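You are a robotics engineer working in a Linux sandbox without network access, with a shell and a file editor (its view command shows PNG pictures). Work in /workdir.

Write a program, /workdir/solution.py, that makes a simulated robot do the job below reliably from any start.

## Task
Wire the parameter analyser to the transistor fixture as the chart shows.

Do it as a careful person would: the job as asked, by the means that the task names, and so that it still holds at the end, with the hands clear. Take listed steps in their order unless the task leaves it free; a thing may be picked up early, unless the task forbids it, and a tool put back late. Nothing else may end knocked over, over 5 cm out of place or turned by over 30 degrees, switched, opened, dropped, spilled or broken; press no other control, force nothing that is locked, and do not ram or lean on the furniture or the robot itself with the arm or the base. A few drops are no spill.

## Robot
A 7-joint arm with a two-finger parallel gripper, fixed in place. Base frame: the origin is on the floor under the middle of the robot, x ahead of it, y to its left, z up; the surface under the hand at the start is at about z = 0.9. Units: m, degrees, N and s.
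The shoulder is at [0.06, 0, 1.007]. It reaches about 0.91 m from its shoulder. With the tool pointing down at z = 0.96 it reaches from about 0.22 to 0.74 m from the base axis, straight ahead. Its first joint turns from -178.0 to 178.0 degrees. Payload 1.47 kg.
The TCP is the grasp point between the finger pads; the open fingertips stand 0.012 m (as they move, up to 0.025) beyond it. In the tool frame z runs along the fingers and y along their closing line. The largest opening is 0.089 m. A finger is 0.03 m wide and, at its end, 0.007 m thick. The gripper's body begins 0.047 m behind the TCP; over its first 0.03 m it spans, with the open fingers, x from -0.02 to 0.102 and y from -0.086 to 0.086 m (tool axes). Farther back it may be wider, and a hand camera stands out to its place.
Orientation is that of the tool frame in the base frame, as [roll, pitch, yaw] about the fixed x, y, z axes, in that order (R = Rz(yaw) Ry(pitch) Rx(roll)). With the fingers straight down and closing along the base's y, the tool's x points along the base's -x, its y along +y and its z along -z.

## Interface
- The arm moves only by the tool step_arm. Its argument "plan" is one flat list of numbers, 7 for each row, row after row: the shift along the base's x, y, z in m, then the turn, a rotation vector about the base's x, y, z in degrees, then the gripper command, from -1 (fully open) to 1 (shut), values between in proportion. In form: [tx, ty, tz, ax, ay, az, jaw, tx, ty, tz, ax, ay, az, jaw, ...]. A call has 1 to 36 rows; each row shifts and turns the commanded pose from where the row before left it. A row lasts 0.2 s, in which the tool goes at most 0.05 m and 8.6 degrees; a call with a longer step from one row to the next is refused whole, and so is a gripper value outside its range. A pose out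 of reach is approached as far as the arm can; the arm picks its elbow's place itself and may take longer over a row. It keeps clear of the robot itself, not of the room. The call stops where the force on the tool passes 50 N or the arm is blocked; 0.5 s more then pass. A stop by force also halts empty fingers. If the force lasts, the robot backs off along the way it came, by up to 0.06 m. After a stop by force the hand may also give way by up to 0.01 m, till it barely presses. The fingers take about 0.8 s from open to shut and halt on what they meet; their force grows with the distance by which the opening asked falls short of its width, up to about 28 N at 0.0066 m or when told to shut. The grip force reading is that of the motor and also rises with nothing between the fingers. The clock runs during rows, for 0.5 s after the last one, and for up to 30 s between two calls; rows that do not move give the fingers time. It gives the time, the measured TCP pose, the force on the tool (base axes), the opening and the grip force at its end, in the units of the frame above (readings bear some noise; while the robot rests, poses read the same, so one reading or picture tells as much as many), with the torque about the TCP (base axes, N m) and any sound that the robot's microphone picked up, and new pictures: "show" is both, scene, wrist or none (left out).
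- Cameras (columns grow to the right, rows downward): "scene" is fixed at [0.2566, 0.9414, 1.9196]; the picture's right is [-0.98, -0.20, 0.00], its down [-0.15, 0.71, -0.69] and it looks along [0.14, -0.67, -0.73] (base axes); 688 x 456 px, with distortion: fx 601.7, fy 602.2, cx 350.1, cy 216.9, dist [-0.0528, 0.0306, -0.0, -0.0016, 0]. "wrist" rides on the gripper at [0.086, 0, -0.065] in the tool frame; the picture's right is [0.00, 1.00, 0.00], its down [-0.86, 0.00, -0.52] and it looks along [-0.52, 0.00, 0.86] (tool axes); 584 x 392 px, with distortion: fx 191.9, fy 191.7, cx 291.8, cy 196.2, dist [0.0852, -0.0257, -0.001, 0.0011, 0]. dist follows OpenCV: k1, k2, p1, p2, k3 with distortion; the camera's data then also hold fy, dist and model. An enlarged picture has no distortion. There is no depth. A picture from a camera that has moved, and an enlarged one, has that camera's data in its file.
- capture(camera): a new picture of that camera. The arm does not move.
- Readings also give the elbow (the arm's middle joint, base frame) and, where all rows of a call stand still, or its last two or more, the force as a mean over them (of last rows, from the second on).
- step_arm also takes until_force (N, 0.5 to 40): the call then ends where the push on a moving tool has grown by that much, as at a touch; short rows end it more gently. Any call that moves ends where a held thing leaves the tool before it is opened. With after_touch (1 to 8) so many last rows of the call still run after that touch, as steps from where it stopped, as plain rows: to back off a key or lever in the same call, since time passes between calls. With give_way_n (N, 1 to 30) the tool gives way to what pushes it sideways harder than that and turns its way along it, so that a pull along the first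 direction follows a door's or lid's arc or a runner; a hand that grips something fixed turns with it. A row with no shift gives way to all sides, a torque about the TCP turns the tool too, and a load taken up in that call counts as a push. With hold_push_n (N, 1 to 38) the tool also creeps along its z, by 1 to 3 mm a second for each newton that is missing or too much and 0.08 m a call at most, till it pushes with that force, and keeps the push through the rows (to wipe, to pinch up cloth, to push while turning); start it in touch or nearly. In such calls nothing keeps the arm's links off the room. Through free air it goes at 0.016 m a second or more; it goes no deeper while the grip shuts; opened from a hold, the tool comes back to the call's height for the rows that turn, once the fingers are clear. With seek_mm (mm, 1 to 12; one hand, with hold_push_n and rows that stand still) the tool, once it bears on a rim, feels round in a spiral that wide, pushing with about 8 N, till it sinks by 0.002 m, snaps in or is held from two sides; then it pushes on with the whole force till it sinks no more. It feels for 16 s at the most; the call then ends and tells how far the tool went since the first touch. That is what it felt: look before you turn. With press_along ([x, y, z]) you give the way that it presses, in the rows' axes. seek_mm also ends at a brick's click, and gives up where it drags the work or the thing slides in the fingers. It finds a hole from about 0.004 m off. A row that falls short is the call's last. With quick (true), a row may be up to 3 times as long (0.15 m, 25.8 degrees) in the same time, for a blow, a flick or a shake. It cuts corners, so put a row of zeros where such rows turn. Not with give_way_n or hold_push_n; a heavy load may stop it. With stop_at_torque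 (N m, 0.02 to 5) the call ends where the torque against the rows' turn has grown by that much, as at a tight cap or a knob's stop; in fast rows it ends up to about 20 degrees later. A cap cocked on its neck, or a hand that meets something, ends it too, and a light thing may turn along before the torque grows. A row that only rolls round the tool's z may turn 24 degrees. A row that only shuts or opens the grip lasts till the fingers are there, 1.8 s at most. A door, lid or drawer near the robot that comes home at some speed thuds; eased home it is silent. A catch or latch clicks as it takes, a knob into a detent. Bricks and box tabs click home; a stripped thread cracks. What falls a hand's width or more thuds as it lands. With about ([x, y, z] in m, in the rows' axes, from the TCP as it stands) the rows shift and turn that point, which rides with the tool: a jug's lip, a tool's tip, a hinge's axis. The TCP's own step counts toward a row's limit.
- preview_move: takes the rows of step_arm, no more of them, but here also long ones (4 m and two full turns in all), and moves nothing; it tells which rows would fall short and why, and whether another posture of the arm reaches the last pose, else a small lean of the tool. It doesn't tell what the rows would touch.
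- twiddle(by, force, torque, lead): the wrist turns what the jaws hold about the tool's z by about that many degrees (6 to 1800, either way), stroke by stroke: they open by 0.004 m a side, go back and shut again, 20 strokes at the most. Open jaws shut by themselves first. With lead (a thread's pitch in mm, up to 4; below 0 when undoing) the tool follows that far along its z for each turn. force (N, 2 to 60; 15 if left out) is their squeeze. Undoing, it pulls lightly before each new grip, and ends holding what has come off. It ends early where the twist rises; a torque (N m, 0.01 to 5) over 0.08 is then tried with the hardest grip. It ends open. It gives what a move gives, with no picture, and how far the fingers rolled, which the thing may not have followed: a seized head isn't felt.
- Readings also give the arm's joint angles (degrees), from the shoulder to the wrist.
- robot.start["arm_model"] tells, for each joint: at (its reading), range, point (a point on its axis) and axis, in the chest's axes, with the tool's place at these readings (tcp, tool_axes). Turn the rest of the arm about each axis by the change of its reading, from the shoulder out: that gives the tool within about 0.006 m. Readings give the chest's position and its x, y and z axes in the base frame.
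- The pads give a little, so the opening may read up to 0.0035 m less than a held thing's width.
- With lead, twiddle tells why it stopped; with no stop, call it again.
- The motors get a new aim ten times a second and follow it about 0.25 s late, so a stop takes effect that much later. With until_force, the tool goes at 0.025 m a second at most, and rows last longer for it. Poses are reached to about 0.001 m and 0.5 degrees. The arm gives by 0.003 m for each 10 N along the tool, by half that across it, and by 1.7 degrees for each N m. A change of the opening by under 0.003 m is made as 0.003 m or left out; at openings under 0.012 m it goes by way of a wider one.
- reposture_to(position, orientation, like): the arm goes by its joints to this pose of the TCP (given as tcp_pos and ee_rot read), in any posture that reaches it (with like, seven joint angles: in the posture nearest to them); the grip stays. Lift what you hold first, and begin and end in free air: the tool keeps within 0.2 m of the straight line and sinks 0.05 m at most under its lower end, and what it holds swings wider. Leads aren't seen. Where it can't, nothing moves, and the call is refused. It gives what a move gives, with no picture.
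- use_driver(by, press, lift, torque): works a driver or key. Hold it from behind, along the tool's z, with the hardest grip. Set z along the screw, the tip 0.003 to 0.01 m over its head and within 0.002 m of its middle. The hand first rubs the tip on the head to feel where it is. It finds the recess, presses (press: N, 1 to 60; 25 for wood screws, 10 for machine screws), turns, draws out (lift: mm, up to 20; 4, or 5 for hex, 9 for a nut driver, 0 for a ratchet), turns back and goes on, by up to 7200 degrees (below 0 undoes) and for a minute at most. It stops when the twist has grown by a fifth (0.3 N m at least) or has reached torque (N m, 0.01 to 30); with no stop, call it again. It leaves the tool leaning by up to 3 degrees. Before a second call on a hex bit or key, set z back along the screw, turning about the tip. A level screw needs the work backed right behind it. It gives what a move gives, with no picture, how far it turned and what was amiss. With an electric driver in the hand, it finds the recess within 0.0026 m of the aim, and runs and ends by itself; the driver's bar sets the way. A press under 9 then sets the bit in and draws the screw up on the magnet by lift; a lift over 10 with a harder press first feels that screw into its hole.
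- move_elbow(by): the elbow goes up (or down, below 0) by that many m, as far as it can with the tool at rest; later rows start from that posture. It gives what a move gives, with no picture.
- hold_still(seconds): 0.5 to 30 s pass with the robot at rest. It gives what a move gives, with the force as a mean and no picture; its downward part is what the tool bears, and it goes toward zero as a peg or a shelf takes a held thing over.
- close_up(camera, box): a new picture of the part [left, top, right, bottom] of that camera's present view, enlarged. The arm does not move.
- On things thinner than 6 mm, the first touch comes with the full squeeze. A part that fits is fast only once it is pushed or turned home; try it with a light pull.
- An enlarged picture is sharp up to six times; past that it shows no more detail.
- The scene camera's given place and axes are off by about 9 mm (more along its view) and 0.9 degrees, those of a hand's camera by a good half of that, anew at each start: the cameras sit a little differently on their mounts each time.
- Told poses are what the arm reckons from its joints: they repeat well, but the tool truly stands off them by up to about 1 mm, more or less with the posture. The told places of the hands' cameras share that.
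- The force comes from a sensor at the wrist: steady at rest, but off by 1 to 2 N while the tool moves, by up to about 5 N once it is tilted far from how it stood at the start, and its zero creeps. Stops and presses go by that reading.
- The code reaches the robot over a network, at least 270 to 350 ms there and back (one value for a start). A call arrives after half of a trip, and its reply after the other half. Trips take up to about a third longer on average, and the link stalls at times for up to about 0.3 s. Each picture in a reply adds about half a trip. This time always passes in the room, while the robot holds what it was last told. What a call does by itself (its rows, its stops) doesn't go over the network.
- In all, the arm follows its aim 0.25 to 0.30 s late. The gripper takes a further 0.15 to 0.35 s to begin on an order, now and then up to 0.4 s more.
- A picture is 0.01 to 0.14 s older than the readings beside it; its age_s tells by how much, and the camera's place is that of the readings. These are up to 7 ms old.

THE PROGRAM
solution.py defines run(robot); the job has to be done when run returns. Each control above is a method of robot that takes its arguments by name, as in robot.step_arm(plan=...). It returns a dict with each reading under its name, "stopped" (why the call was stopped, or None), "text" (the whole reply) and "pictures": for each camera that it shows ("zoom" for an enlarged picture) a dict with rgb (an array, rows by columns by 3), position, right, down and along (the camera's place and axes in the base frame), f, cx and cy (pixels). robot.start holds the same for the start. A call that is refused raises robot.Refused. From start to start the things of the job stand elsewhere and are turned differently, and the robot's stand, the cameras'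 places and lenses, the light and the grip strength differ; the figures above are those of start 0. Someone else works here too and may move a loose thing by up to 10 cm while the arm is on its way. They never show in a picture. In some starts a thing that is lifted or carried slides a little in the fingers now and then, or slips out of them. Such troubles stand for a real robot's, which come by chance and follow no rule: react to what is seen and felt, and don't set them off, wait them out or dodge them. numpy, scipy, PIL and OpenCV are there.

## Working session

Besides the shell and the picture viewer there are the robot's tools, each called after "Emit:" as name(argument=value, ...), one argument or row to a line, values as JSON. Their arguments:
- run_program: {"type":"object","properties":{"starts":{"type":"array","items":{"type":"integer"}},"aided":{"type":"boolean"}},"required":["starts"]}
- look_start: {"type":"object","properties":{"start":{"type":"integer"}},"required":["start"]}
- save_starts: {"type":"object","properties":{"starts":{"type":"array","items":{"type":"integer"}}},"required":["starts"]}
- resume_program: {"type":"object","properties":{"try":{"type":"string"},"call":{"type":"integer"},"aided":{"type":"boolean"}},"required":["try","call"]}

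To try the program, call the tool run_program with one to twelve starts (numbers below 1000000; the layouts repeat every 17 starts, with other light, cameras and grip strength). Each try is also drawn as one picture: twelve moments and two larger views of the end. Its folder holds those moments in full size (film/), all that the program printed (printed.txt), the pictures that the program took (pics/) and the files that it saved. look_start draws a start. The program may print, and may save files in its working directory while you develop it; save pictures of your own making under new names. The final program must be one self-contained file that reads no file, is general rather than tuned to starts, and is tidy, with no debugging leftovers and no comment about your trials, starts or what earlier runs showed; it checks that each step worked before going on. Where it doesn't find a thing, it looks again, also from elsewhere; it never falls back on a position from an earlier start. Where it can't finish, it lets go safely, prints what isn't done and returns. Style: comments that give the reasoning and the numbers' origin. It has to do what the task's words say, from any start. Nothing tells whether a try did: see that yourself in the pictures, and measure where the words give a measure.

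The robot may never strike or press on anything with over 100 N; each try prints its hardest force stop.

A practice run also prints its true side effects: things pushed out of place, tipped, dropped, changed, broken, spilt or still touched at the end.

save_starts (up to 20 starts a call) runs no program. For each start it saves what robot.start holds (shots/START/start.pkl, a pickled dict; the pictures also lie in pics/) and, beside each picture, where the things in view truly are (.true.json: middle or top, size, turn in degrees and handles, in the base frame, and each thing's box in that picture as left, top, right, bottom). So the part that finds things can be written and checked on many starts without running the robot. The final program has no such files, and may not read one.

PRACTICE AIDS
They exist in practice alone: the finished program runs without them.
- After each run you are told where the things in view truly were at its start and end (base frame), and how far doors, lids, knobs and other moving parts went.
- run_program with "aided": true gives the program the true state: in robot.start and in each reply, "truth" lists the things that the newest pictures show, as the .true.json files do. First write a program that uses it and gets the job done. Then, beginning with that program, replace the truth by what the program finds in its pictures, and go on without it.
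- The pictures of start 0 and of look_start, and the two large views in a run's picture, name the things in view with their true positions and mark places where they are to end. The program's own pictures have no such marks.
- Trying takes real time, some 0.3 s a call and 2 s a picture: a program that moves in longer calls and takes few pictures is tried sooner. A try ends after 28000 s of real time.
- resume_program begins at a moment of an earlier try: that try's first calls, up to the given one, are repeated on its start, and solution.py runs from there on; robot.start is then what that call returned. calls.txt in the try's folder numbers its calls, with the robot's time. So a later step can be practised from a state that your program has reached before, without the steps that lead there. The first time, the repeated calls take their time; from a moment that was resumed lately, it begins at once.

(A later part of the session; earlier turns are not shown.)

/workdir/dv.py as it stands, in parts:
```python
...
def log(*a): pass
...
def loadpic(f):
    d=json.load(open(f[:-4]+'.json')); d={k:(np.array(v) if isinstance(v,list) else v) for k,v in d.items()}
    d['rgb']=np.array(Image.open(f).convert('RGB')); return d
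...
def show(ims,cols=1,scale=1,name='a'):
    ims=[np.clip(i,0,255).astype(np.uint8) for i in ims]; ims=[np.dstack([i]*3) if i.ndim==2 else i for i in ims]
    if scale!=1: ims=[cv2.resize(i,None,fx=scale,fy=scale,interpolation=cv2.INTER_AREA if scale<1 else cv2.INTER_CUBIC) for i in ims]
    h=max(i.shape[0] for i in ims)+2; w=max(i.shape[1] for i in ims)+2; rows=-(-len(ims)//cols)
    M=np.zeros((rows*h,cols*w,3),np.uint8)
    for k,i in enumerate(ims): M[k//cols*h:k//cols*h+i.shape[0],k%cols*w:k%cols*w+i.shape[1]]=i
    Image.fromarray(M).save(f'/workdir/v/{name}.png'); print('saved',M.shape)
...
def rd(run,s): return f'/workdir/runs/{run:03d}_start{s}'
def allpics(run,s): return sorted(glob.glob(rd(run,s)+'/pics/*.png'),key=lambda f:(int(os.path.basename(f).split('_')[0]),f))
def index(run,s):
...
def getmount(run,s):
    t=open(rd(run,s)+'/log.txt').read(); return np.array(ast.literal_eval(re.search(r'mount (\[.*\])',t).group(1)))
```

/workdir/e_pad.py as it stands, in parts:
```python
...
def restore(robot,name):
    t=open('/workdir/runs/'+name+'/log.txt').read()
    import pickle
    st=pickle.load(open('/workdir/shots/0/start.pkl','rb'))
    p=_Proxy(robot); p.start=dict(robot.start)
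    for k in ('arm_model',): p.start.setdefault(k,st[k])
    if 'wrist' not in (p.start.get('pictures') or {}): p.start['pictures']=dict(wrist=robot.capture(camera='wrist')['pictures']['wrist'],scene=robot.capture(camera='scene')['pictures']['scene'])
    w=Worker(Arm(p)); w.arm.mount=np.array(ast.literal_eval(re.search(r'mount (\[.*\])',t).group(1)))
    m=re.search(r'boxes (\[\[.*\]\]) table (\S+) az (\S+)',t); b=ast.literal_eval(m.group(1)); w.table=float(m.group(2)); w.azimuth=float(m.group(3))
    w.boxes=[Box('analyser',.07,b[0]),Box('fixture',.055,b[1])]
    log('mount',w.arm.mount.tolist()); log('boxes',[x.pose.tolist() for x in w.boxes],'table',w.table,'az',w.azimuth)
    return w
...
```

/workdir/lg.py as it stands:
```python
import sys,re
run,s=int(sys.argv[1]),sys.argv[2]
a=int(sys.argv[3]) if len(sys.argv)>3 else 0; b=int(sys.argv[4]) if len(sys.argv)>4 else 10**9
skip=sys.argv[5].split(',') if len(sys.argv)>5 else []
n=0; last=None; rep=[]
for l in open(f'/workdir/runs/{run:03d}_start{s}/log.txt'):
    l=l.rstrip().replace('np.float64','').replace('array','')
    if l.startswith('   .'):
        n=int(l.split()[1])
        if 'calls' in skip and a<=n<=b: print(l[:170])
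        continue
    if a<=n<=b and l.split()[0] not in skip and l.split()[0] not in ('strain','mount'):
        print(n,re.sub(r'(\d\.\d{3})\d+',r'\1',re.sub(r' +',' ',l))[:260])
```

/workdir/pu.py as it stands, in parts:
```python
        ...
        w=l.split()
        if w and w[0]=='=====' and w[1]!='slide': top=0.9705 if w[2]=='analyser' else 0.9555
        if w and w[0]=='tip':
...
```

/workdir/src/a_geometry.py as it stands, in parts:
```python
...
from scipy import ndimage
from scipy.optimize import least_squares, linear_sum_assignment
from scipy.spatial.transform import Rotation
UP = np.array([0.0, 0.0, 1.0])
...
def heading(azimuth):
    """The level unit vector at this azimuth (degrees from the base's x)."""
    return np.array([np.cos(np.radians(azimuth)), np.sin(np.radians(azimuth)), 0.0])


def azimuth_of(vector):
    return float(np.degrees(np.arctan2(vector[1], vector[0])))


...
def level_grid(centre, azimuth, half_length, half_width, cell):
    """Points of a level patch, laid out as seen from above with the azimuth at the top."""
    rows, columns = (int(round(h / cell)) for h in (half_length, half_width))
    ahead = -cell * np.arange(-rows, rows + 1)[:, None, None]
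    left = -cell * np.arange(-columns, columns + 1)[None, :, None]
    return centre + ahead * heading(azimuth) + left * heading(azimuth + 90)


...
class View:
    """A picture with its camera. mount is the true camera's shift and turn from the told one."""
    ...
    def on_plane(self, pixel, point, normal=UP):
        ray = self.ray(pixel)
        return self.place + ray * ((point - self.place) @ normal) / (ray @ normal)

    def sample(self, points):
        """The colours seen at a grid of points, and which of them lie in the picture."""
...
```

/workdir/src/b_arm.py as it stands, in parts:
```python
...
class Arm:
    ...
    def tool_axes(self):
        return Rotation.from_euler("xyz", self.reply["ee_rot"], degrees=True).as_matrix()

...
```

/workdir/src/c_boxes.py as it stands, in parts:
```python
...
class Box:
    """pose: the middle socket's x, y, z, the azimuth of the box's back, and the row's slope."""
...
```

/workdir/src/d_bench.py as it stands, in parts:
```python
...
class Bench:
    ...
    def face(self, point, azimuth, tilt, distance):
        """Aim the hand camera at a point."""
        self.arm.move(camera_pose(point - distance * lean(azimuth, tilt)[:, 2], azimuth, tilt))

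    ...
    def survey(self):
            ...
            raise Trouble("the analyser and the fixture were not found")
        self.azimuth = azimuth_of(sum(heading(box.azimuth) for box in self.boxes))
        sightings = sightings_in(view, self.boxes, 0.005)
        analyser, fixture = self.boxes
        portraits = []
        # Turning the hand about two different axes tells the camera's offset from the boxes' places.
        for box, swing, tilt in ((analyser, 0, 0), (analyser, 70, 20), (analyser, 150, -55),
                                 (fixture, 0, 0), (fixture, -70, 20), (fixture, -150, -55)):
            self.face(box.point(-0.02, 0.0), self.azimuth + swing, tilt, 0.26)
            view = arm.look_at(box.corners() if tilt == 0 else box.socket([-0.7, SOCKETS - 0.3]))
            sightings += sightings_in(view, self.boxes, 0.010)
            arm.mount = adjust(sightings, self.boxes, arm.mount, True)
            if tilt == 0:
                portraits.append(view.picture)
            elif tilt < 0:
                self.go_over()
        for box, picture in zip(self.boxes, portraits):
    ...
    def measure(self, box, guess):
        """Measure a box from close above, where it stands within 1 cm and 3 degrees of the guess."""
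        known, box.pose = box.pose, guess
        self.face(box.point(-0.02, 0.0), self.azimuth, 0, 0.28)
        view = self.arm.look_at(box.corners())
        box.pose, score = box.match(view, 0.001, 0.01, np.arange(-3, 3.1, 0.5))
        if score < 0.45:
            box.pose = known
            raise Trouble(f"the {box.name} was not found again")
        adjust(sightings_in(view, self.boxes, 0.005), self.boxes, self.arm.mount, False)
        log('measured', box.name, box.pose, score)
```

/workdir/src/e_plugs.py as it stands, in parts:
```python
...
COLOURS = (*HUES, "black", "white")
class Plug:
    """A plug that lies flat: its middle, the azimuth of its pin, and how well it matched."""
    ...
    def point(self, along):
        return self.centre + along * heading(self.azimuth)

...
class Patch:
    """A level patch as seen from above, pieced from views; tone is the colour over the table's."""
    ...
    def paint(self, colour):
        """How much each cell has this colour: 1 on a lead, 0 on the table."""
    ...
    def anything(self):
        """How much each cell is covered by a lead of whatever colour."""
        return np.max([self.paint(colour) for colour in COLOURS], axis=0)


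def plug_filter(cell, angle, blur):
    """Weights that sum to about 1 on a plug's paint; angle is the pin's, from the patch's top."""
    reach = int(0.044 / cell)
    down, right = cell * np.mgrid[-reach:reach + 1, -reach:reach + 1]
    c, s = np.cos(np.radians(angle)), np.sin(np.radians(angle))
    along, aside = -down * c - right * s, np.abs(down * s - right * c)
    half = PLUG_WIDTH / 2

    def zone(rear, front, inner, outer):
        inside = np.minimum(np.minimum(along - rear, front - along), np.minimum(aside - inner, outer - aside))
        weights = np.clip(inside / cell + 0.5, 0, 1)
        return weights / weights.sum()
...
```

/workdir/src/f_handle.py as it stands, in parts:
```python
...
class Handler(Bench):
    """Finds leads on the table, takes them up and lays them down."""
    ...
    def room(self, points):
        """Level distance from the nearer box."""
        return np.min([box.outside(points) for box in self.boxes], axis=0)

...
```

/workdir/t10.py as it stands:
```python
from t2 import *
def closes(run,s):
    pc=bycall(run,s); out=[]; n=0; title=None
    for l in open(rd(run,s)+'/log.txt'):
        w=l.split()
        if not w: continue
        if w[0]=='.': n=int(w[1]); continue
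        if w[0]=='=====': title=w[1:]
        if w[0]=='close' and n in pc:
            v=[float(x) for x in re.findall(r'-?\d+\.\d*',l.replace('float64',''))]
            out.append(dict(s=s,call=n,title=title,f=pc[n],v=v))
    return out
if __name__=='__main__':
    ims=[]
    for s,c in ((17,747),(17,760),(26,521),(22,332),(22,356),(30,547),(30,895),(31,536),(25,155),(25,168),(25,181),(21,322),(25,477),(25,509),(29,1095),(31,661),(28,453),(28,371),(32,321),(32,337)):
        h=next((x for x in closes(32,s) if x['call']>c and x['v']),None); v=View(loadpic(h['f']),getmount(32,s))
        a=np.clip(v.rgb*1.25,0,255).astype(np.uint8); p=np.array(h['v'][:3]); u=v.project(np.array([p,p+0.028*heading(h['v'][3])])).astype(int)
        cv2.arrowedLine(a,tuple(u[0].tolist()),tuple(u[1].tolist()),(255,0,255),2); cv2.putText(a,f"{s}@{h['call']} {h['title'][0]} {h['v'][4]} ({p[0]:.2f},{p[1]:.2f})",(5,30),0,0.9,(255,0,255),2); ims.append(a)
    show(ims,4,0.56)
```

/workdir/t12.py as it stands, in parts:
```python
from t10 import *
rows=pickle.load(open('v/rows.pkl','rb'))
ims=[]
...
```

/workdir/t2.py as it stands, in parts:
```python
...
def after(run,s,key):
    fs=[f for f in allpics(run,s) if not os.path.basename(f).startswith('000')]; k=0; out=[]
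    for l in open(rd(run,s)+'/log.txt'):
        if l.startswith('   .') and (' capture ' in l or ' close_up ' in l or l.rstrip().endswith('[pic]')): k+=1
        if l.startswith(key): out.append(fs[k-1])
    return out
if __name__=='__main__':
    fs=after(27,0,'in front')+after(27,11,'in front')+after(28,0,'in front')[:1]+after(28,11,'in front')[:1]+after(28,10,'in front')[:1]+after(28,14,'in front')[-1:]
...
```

View /workdir/v/a.png

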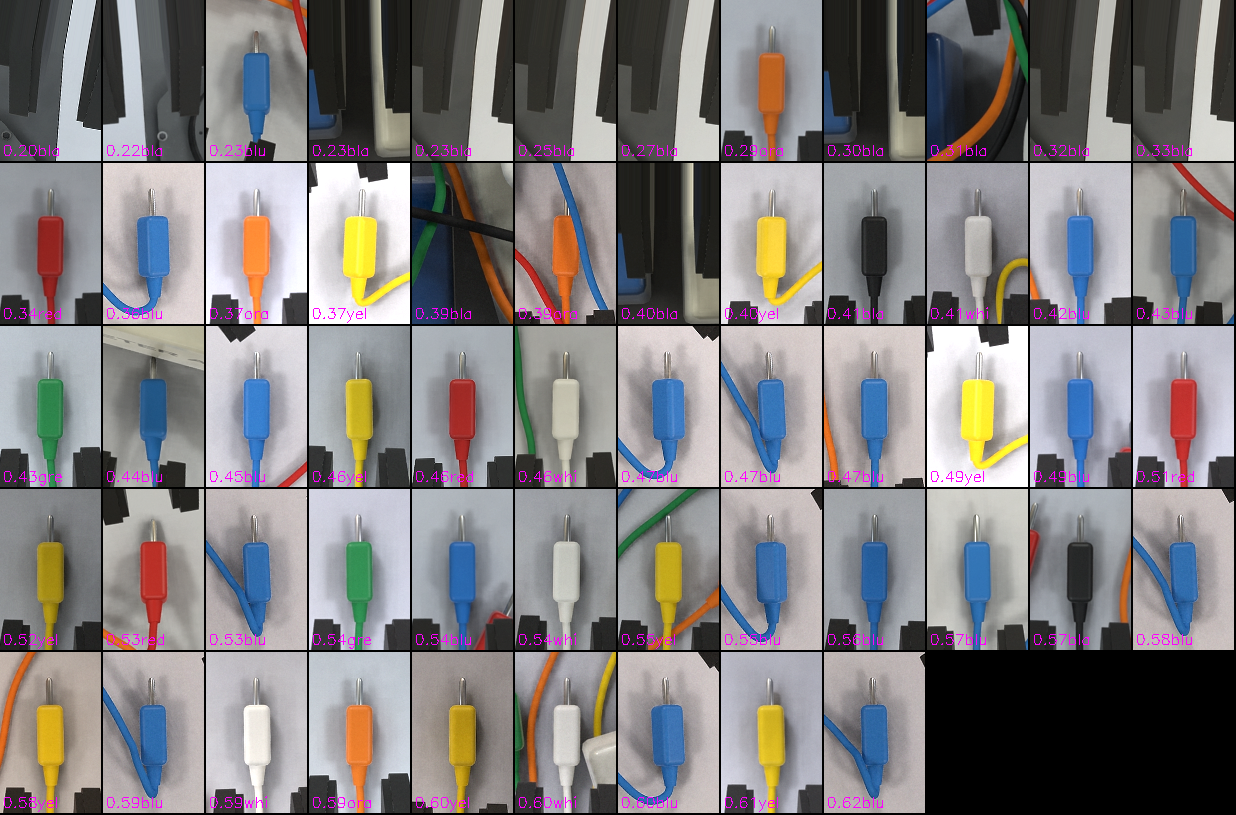

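```bash
cd /workdir; cat > t13.py <<'E'
from t2 import *
class FakeArm:
    width=0.012
def bench(run,s):
    t=open(rd(run,s)+'/log.txt').read(); m=re.search(r'boxes (\[\[.*\]\]) table (\S+) az (\S+)',t); b=ast.literal_eval(m.group(1))
    w=Handler.__new__(Freer); w.arm=FakeArm(); w.table=float(m.group(2)); w.azimuth=float(m.group(3)); w.boxes=[Box('analyser',.07,b[0]),Box('fixture',.055,b[1])]
    return w
def crossings(patch):
    masks={c:np.uint8(patch.paint(c)>0.4) for c in COLOURS}
    reach=int(0.016/patch.cell); gaps={}
    for c,mask in masks.items():
        closed=np.zeros_like(mask)
        for angle in range(0,180,10):
            line=np.zeros((2*reach+1,)*2,np.uint8); end=np.rint(reach*heading(angle)[:2]).astype(int)
            cv2.line(line,tuple((reach-end).tolist()),tuple((reach+end).tolist()),1); line|=line[::-1,::-1]
            closed|=cv2.morphologyEx(mask,cv2.MORPH_CLOSE,line)
        gaps[c]=closed>mask
    return masks,gaps
if __name__=='__main__':
    ims=[]
    for s in (17,21,22,24,25,26,28,29,30,31,32):
        m=getmount(32,s); f=after(32,s,'rough')[0]; w=bench(32,s)
        v=View(loadpic(f),m); fs=allpics(32,s); v0=View(loadpic(fs[fs.index(f)-1]),m)
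        g=level_grid(w.ahead*0.5+UP*(w.table+0.0065),w.azimuth,0.32,0.62,0.0015)
        p=Patch([v0,v],g,w.hidden); masks,gaps=crossings(p)
        front=(w.room(g)>0.01)&(g@w.ahead<0.6)&(g@w.ahead>0.26)&(np.abs(g@w.left)<0.42)
        out=[]
        for a in COLOURS:
            for b in COLOURS:
                if a<b:
                    core=lambda c:(p.paint(c)>0.7)&front
                    x,y=(core(a)&gaps[b]).sum(),(core(b)&gaps[a]).sum()
                    if x+y>1: out.append(f"{a[:3]}>{b[:3]} {x}:{y}" if x>y else f"{b[:3]}>{a[:3]} {y}:{x}")
        print(s%17,out)
E
python3 t13.py
```

```text
0 ['red>whi 232:0', 'ora>whi 26:3', 'bla>red 6:0', 'yel>bla 24:0', 'gre>bla 320:12', 'bla>blu 3:0', 'whi>bla 7:0', 'yel>whi 9:2']
4 ['ora>yel 29:0', 'ora>bla 6:0', 'gre>bla 149:4', 'blu>bla 26:2', 'bla>whi 6:0', 'yel>whi 42:14']
5 ['red>whi 25:0', 'yel>ora 2:2', 'ora>gre 5:0', 'yel>gre 2:0', 'red>blu 4:4', 'red>bla 50:7', 'ora>bla 44:8', 'gre>bla 334:7', 'blu>bla 25:7', 'bla>whi 3:0', 'yel>whi 44:23']
7 ['ora>yel 47:31', 'ora>whi 9:0', 'ora>gre 22:6', 'yel>gre 10:5', 'ora>bla 56:2', 'yel>bla 15:0', 'gre>bla 57:0', 'blu>bla 33:9', 'yel>whi 149:0']
8 ['red>whi 116:3', 'yel>ora 4:0', 'ora>whi 160:7', 'blu>whi 33:0', 'yel>bla 5:3', 'gre>bla 58:27', 'bla>whi 253:84', 'yel>whi 156:0']
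9 ['yel>red 2:0', 'red>whi 132:0', 'ora>red 3:0', 'ora>whi 2:0', 'gre>red 10:0', 'yel>gre 2:0', 'gre>whi 3:0', 'red>bla 146:1', 'ora>bla 41:2', 'yel>bla 2:0', 'gre>bla 506:16', 'blu>bla 14:5', 'bla>whi 2:0', 'yel>whi 42:0']
11 ['yel>ora 7:0', 'ora>whi 16:0', 'gre>ora 9:0', 'gre>yel 9:0', 'blu>whi 9:0', 'ora>bla 223:0', 'yel>bla 6:0', 'gre>bla 101:4', 'blu>bla 22:1', 'bla>whi 22:0']
12 ['ora>whi 27:0', 'blu>red 3:0', 'blu>whi 237:0', 'red>bla 18:3', 'gre>bla 381:2', 'blu>bla 62:0']
13 ['yel>ora 4:0', 'gre>whi 2:0', 'blu>whi 12:0', 'red>bla 30:2', 'ora>bla 50:4', 'yel>bla 5:0', 'gre>bla 181:20', 'blu>bla 25:3', 'bla>whi 53:12']
14 ['red>whi 6:0', 'ora>whi 38:0', 'blu>whi 3:0', 'gre>bla 18:0', 'bla>whi 17:1']
15 ['red>whi 61:0', 'yel>ora 3:0', 'ora>whi 69:0', 'gre>ora 3:0', 'gre>yel 3:0', 'gre>whi 17:0', 'blu>whi 4:0', 'yel>bla 3:0', 'gre>bla 277:7', 'blu>bla 123:10']
```

```bash
cd /workdir; cat > t14.py <<'E'
from t13 import *
ims=[]
for s in (25,26,30,22):
    m=getmount(32,s); f=after(32,s,'rough')[0]; w=bench(32,s)
    v=View(loadpic(f),m); fs=allpics(32,s); v0=View(loadpic(fs[fs.index(f)-1]),m)
    g=level_grid(w.ahead*0.43+UP*(w.table+0.002),w.azimuth,0.19,0.48,0.0015)
    p=Patch([v0,v],g,w.hidden)
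    ims.append(np.dstack([p.paint('white').clip(0),p.paint('black'),p.paint('green')])*255); ims.append(p.tone*180)
show(ims,2,1)
E
python3 t14.py
```

```text
saved (1028, 1286, 3)
```

View /workdir/v/a.png

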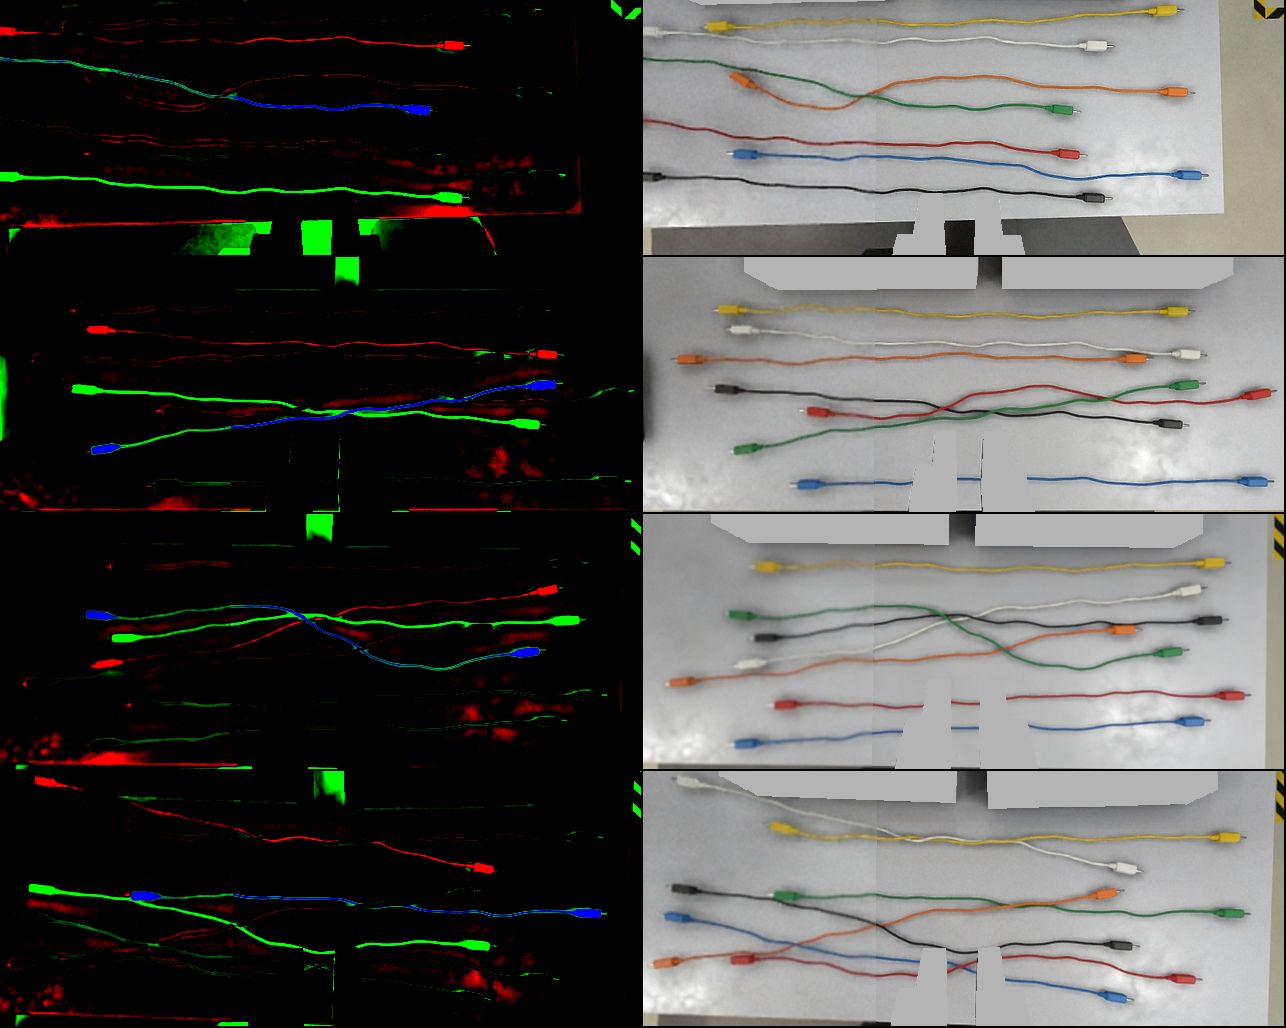

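```bash
cd /workdir; python3 - <<'E'
import re,numpy as np
np.set_printoptions(precision=1,suppress=True)
for s in (17,22,24,25,28,30):
    L=open(f'runs/032_start{s}/log.txt').read().split('\n'); out=[]
    for i,l in enumerate(L):
        if l.startswith('tip'):
            F=lambda l:np.array([float(x) for x in re.search(r'F \[(.*?)\]',l).group(1).split(',')])
            prev=[x for x in L[i-8:i] if ' F [' in x][-4]; nxt=[x for x in L[i:i+5] if ' F [' in x][0]
            out.append((F(prev),F(nxt)))
    print(s,' '.join(f"{a}{b}" for a,b in out[:4]+out[-3:]))
E
python3 lg.py 32 22 44 70 calls,rough,close,others | cut -c1-200
```

```text
17 [0.3 1.4 0. ][-0.4 -0.4 -0.5] [0.  1.  0.2][-0.4 -0.6 -0.5] [0.  1.4 0.2][-0.8 -0.1 -0.8] [-0.1  1.6  0.1][-0.6 -0.2 -0.3] [ 0.4  0.3 -0.2][-1.  -0.2 -0.3] [ 0.  -0.1 -0.4][-0.9  0.   0. ] [0.8 0.9 0.1][-1.2 -0.1  0. ]
22 [ 0.   1.  -1.1][ 0.3  0.  -0.9] [ 0.1  0.8 -0.5][-0.1 -0.3 -0.9] [-0.1  0.7 -0.7][-0.3 -0.1 -0.9] [-0.2  0.8 -0.5][ 0.  -0.3 -0.5] [-0.4 -1.   0.8][-0.3 -0.7 -1. ] [ 0.2 -0.8  0.7][ 0.3 -0.3 -1.7] [-0.6 -0.4  0.4][ 0.  -0.5 -1.7]
24 [-0.3  0.4  0.7][-0.7 -0.4  0.4] [-0.3  0.2  0.7][-0.7  0.   0.4] [-0.6  0.2  1. ][-0.5 -0.2  0.1] [-0.3  0.3  0.8][-0.8  0.   0.1] [ 0.  -0.3  0.4][-1.2  0.8  0.9] [-0.5 -0.1  0.2][-1.4  0.7  0.4] [-0.3  0.   0.1][-1.7  1.   0.7]
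25 [ 0.5 -0.2  0.3][0.3 0.2 0.2] [0.3 0.  0.2][0.5 0.2 0. ] [0.5 0.6 0.2][ 0.5  0.2 -0.3] [0.3 0.1 0.1][ 0.7  0.1 -0.5] [ 1.  -0.3 -0.6][ 0.8  0.1 -0.3] [ 0.7 -0.5 -0.6][ 0.6 -0.4 -0.8] [ 0.6  0.1 -0.4][-0.1 -0.1 -0.6]
28 [-1.   0.3 -0.4][-0.5 -0.4 -0.4] [-0.6  0.5 -0.6][-1.2 -0.4 -0.5] [-0.8  0.6 -0.6][-1.1 -0.2  0.3] [-0.7  0.9  0.2][-0.8 -0.2  0. ] [-1.3  0.9 -0.6][-1.7  0.  -1.2] [-1.4 -0.1 -1. ][-1.5 -0.1 -1.4] [-1.5  0.7 -0.7][-1.4 -0.3 -1.8]
30 [-0.1 -0.3  0.1][ 0.5  0.  -0.6] [-0.1 -0.1  0. ][ 0.4 -0.4 -0.5] [-0.2 -0.5  0.3][ 0.7 -0.4 -0.5] [-0.5 -0.5  0.4][ 0.7 -0.6 -0.3] [ 0.5 -1.2  0.2][ 0.4 -0.9 -0.4] [ 0.7 -1.2  0.1][ 0.5 -0.8 -0.4] [ 0.6 -1.1  0.2][ 0.4 -0.5 -0.2]
   . 44 step 84.4 [0.3802, 0.0137, 1.2599] F [0.1, 0.3, -0.9] w 0.0117 q [1, -45, 0, 117, 0, 77, 0]
   . 45 capture wrist
   . 46 close_up wrist
   . 47 repo 89.0 [0.4121, 0.0532, 1.2594] F [0.1, 0.6, -0.7] w 0.0117 q [27, -12, 3, 85, -31, 113, 97]
   . 48 step 91.7 [0.436, -0.1591, 1.0169] F [0.1, 0.7, -0.9] w 0.0117 q [16, -24, -22, 136, -43, 64, 92]
   . 49 close_up wrist
49 take [ 0.444 -0.196 0.900] az -78 tilt 50 roll 0 open 0.022
   . 50 step 95.6 [0.4406, -0.1782, 0.9483] F [0.0, 1.0, -1.1] w 0.0216 q [11, -15, -16, 146, -68, 56, 118]
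   . 51 step 98.3 [0.4415, -0.1778, 0.9271] F [0.0, 1.0, -0.1] w 0.0216 q [10, -12, -16, 147, -70, 54, 122] stopped in row 9: the force on the tool changed by as much a
51 landed 0.1
   . 52 step 99.3 [0.4404, -0.1783, 0.9281] F [0.0, 0.9, -1.1] w 0.0216 q [10, -12, -16, 147, -70, 54, 121]
   . 53 step 100.9 [0.4408, -0.1784, 0.928] F [0.0, 0.7, -0.9] w 0.0132 q [10, -12, -16, 147, -70, 54, 121]  [pic]
53 width 0.013
53 tip [13.105 0. 49.267]
   . 54 step 107.2 [0.5988, -0.0596, 1.0713] F [0.3, 0.0, -0.9] w 0.0132 q [35, -13, -43, 125, 21, 32, 131]
   . 55 step 111.3 [0.5993, -0.0589, 1.0157] F [-0.1, 0.0, -0.8] w 0.0132 q [39, -9, -47, 129, 32, 25, 120]
   . 56 close_up wrist
56 hover score 0.94 off -2.1 -0.0
   . 57 step 112.8 [0.5987, -0.0594, 1.0099] F [0.0, 0.0, -0.7] w 0.0132 q [39, -9, -48, 130, 33, 25, 119]
   . 58 step 114.8 [0.5986, -0.0599, 0.9994] F [0.0, -0.1, -0.9] w 0.0129 q [40, -8, -49, 130, 37, 24, 116] stopped in row 6: the force on the tool changed by as much a
   . 59 step 115.9 [0.5986, -0.0599, 0.9979] F [-0.1, 0.4, 0.9] w 0.0129 q [40, -8, -49, 131, 37, 24, 115]
   . 60 step 117.1 [0.5985, -0.0602, 0.9955] F [-0.9, 0.1, 2.4] w 0.0129 q [41, -7, -50, 131, 39, 24, 114]
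   . 61 step 118.2 [0.5987, -0.0598, 0.9937] F [-1.0, 0.2, 3.4] w 0.0129 q [41, -7, -50, 131, 39, 24, 114]
   . 62 step 119.3 [0.5987, -0.0599, 0.9928] F [-2.1, 0.4, 5.7] w 0.0129 q [41, -7, -50, 131, 39, 24, 114]
   . 63 step 120.4 [0.5983, -0.0601, 0.9914] F [-1.4, -0.8, 7.0] w 0.0129 q [41, -7, -50, 131, 41, 24, 112]
   . 64 step 121.5 [0.5986, -0.0603, 0.9905] F [0.4, -0.2, 8.0] w 0.0129 q [41, -7, -50, 131, 41, 24, 112]
   . 65 step 122.6 [0.5981, -0.0598, 0.9881] F [-0.9, 0.0, 8.2] w 0.0129 q [41, -6, -50, 131, 41, 23, 112]  heard: snap
65 push seated touch 0.999 1.5:1.6(0,0.2) 3.9:3.1(1,0.2) 5.7:4.1(1,0.4) 6.6:6.4(2,0.2) 8.0:7.7(2,0.1) 8.9:8.7(0,0.5) 11.3:8.9(1,0.5)
   . 66 step 123.7 [0.5982, -0.0596, 0.9881] F [2.3, -0.4, 3.5] w 0.0129 q [41, -7, -50, 131, 41, 23, 112]
   . 67 step 124.8 [0.5983, -0.0597, 0.9881] F [1.9, 0.2, 2.5] w 0.0129 q [41, -6, -50, 131, 41, 23, 112]
   . 68 step 126.7 [0.5982, -0.0597, 0.988] F [0.0, -0.1, -0.6] w 0.024 q [41, -6, -50, 131, 41, 23, 112]
   . 69 step 128.8 [0.5323, -0.0874, 1.1607] F [0.2, 0.3, -0.5] w 0.024 q [21, -27, -32, 122, 10, 48, 138]
69 ===== green fixture 1
   . 70 repo 132.6 [0.3798, 0.0128, 1.2597] F [0.2, 0.3, -0.8] w 0.024 q [2, -45, 0, 117, 0, 77, 0]
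```

```bash
cd /workdir; mkdir -p bak && cp -r src bak/src_032 && python3 - <<'E'
import re
def sub(f,a,b,n=1):
    t=open(f).read(); assert t.count(a)>=1,(f,a); open(f,'w').write(t.replace(a,b) if n==0 else t.replace(a,b,n))
sub('src/a_geometry.py','least_squares, linear_sum_assignment','least_squares')
# portraits clear of the fingertips
sub('src/d_bench.py','self.face(box.point(-0.02, 0.0), self.azimuth + swing, tilt, 0.26)','self.face(box.point(-0.02 if tilt else -0.04, 0.0), self.azimuth + swing, tilt, 0.26)')
sub('src/d_bench.py','self.face(box.point(-0.02, 0.0), self.azimuth, 0, 0.28)','self.face(box.point(-0.04, 0.0), self.azimuth, 0, 0.28)')
# pin check, foreign cords
sub('src/e_plugs.py','''        return np.max([self.paint(colour) for colour in COLOURS], axis=0)
''','''        return np.max([self.paint(colour) for colour in COLOURS], axis=0)

    def foreign(self, colour):
        """The points that are covered by leads of other colours."""
        own = ndimage.maximum_filter(self.paint(colour) > 0.2, 2 * int(0.001 / self.cell) + 1)
        return self.grid[(self.anything() > 0.7) & ~own]

    def shows_pin(self, plug):
        """Whether a thin line stands out ahead of a plug; shadows and glare have none."""
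        offsets = level_grid(plug.point(0.021), plug.azimuth, 0.005, 0.007, 0.0005) - self.grid[0, 0]
        cells = [-offsets @ heading(self.azimuth + way) / self.cell for way in (0, 90)]
        profile = ndimage.map_coordinates(self.tone.mean(-1), cells, order=1, mode="nearest").mean(0)
        return np.abs(2 * profile[8:-8] - profile[5:-11] - profile[11:-5]).max() > 0.12
''')
E
cat > t15.py <<'E'
from t10 import *
from t13 import bench
rows=pickle.load(open('v/rows.pkl','rb')); B={}
res=[]
for st,h in rows:
    if h['title'][0] not in('black','white'): continue
    s=h['s']; w=B.setdefault(s,bench(32,s)); v=View(loadpic(h['f']),getmount(32,s))
    c=v.on_plane(np.array(v.rgb.shape[1::-1])/2,UP*(w.table+0.008)); az=azimuth_of(v.tool_axes[:,0])
    p=Patch([v],level_grid(c,az,0.06,0.087,0.0005),w.hidden); pl=Plug(h['title'][0],np.array(h['v'][:3]),h['v'][3],h['v'][4])
    offsets = level_grid(pl.point(0.021), pl.azimuth, 0.005, 0.007, 0.0005) - p.grid[0, 0]
    cells = [-offsets @ heading(p.azimuth + way) / p.cell for way in (0, 90)]
    profile = ndimage.map_coordinates(p.tone.mean(-1), cells, order=1, mode="nearest").mean(0)
    res.append((np.abs(2 * profile[8:-8] - profile[5:-11] - profile[11:-5]).max(),np.linalg.norm(pl.centre-c),h))
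res.sort(key=lambda r:r[0]); print(np.round([r[0] for r in res[::4]],2))
ims=[]
for st,d,h in [r for r in res if 0.06<r[0]<0.55 and r[1]<0.04][:48]:
    v=View(loadpic(h['f']),getmount(32,h['s'])); g=level_grid(np.array(h['v'][:3]),h['v'][3],0.04,0.025,0.0005)
    a=np.clip(v.sample(g)[0]*1.25,0,255).astype(np.uint8); cv2.putText(a,f"{st:.2f} {h['v'][4]}",(2,155),0,0.5,(255,0,255),1); ims.append(a)
show(ims,12,1)
E
python3 t15.py
```

```text
[0.   0.   0.01 0.01 0.01 0.02 0.02 0.02 0.02 0.02 0.02 0.02 0.02 0.03 0.03 0.04 0.04 0.05 0.06 0.1  0.19 0.22 0.25 0.26 0.29 0.31 0.33 0.35 0.36 0.38 0.39 0.41 0.41 0.43 0.46 0.5  0.52 0.54 0.55
 0.56 0.58 0.59 0.71 0.75 0.85 0.9  0.96 1.04]
saved (652, 1236, 3)
```

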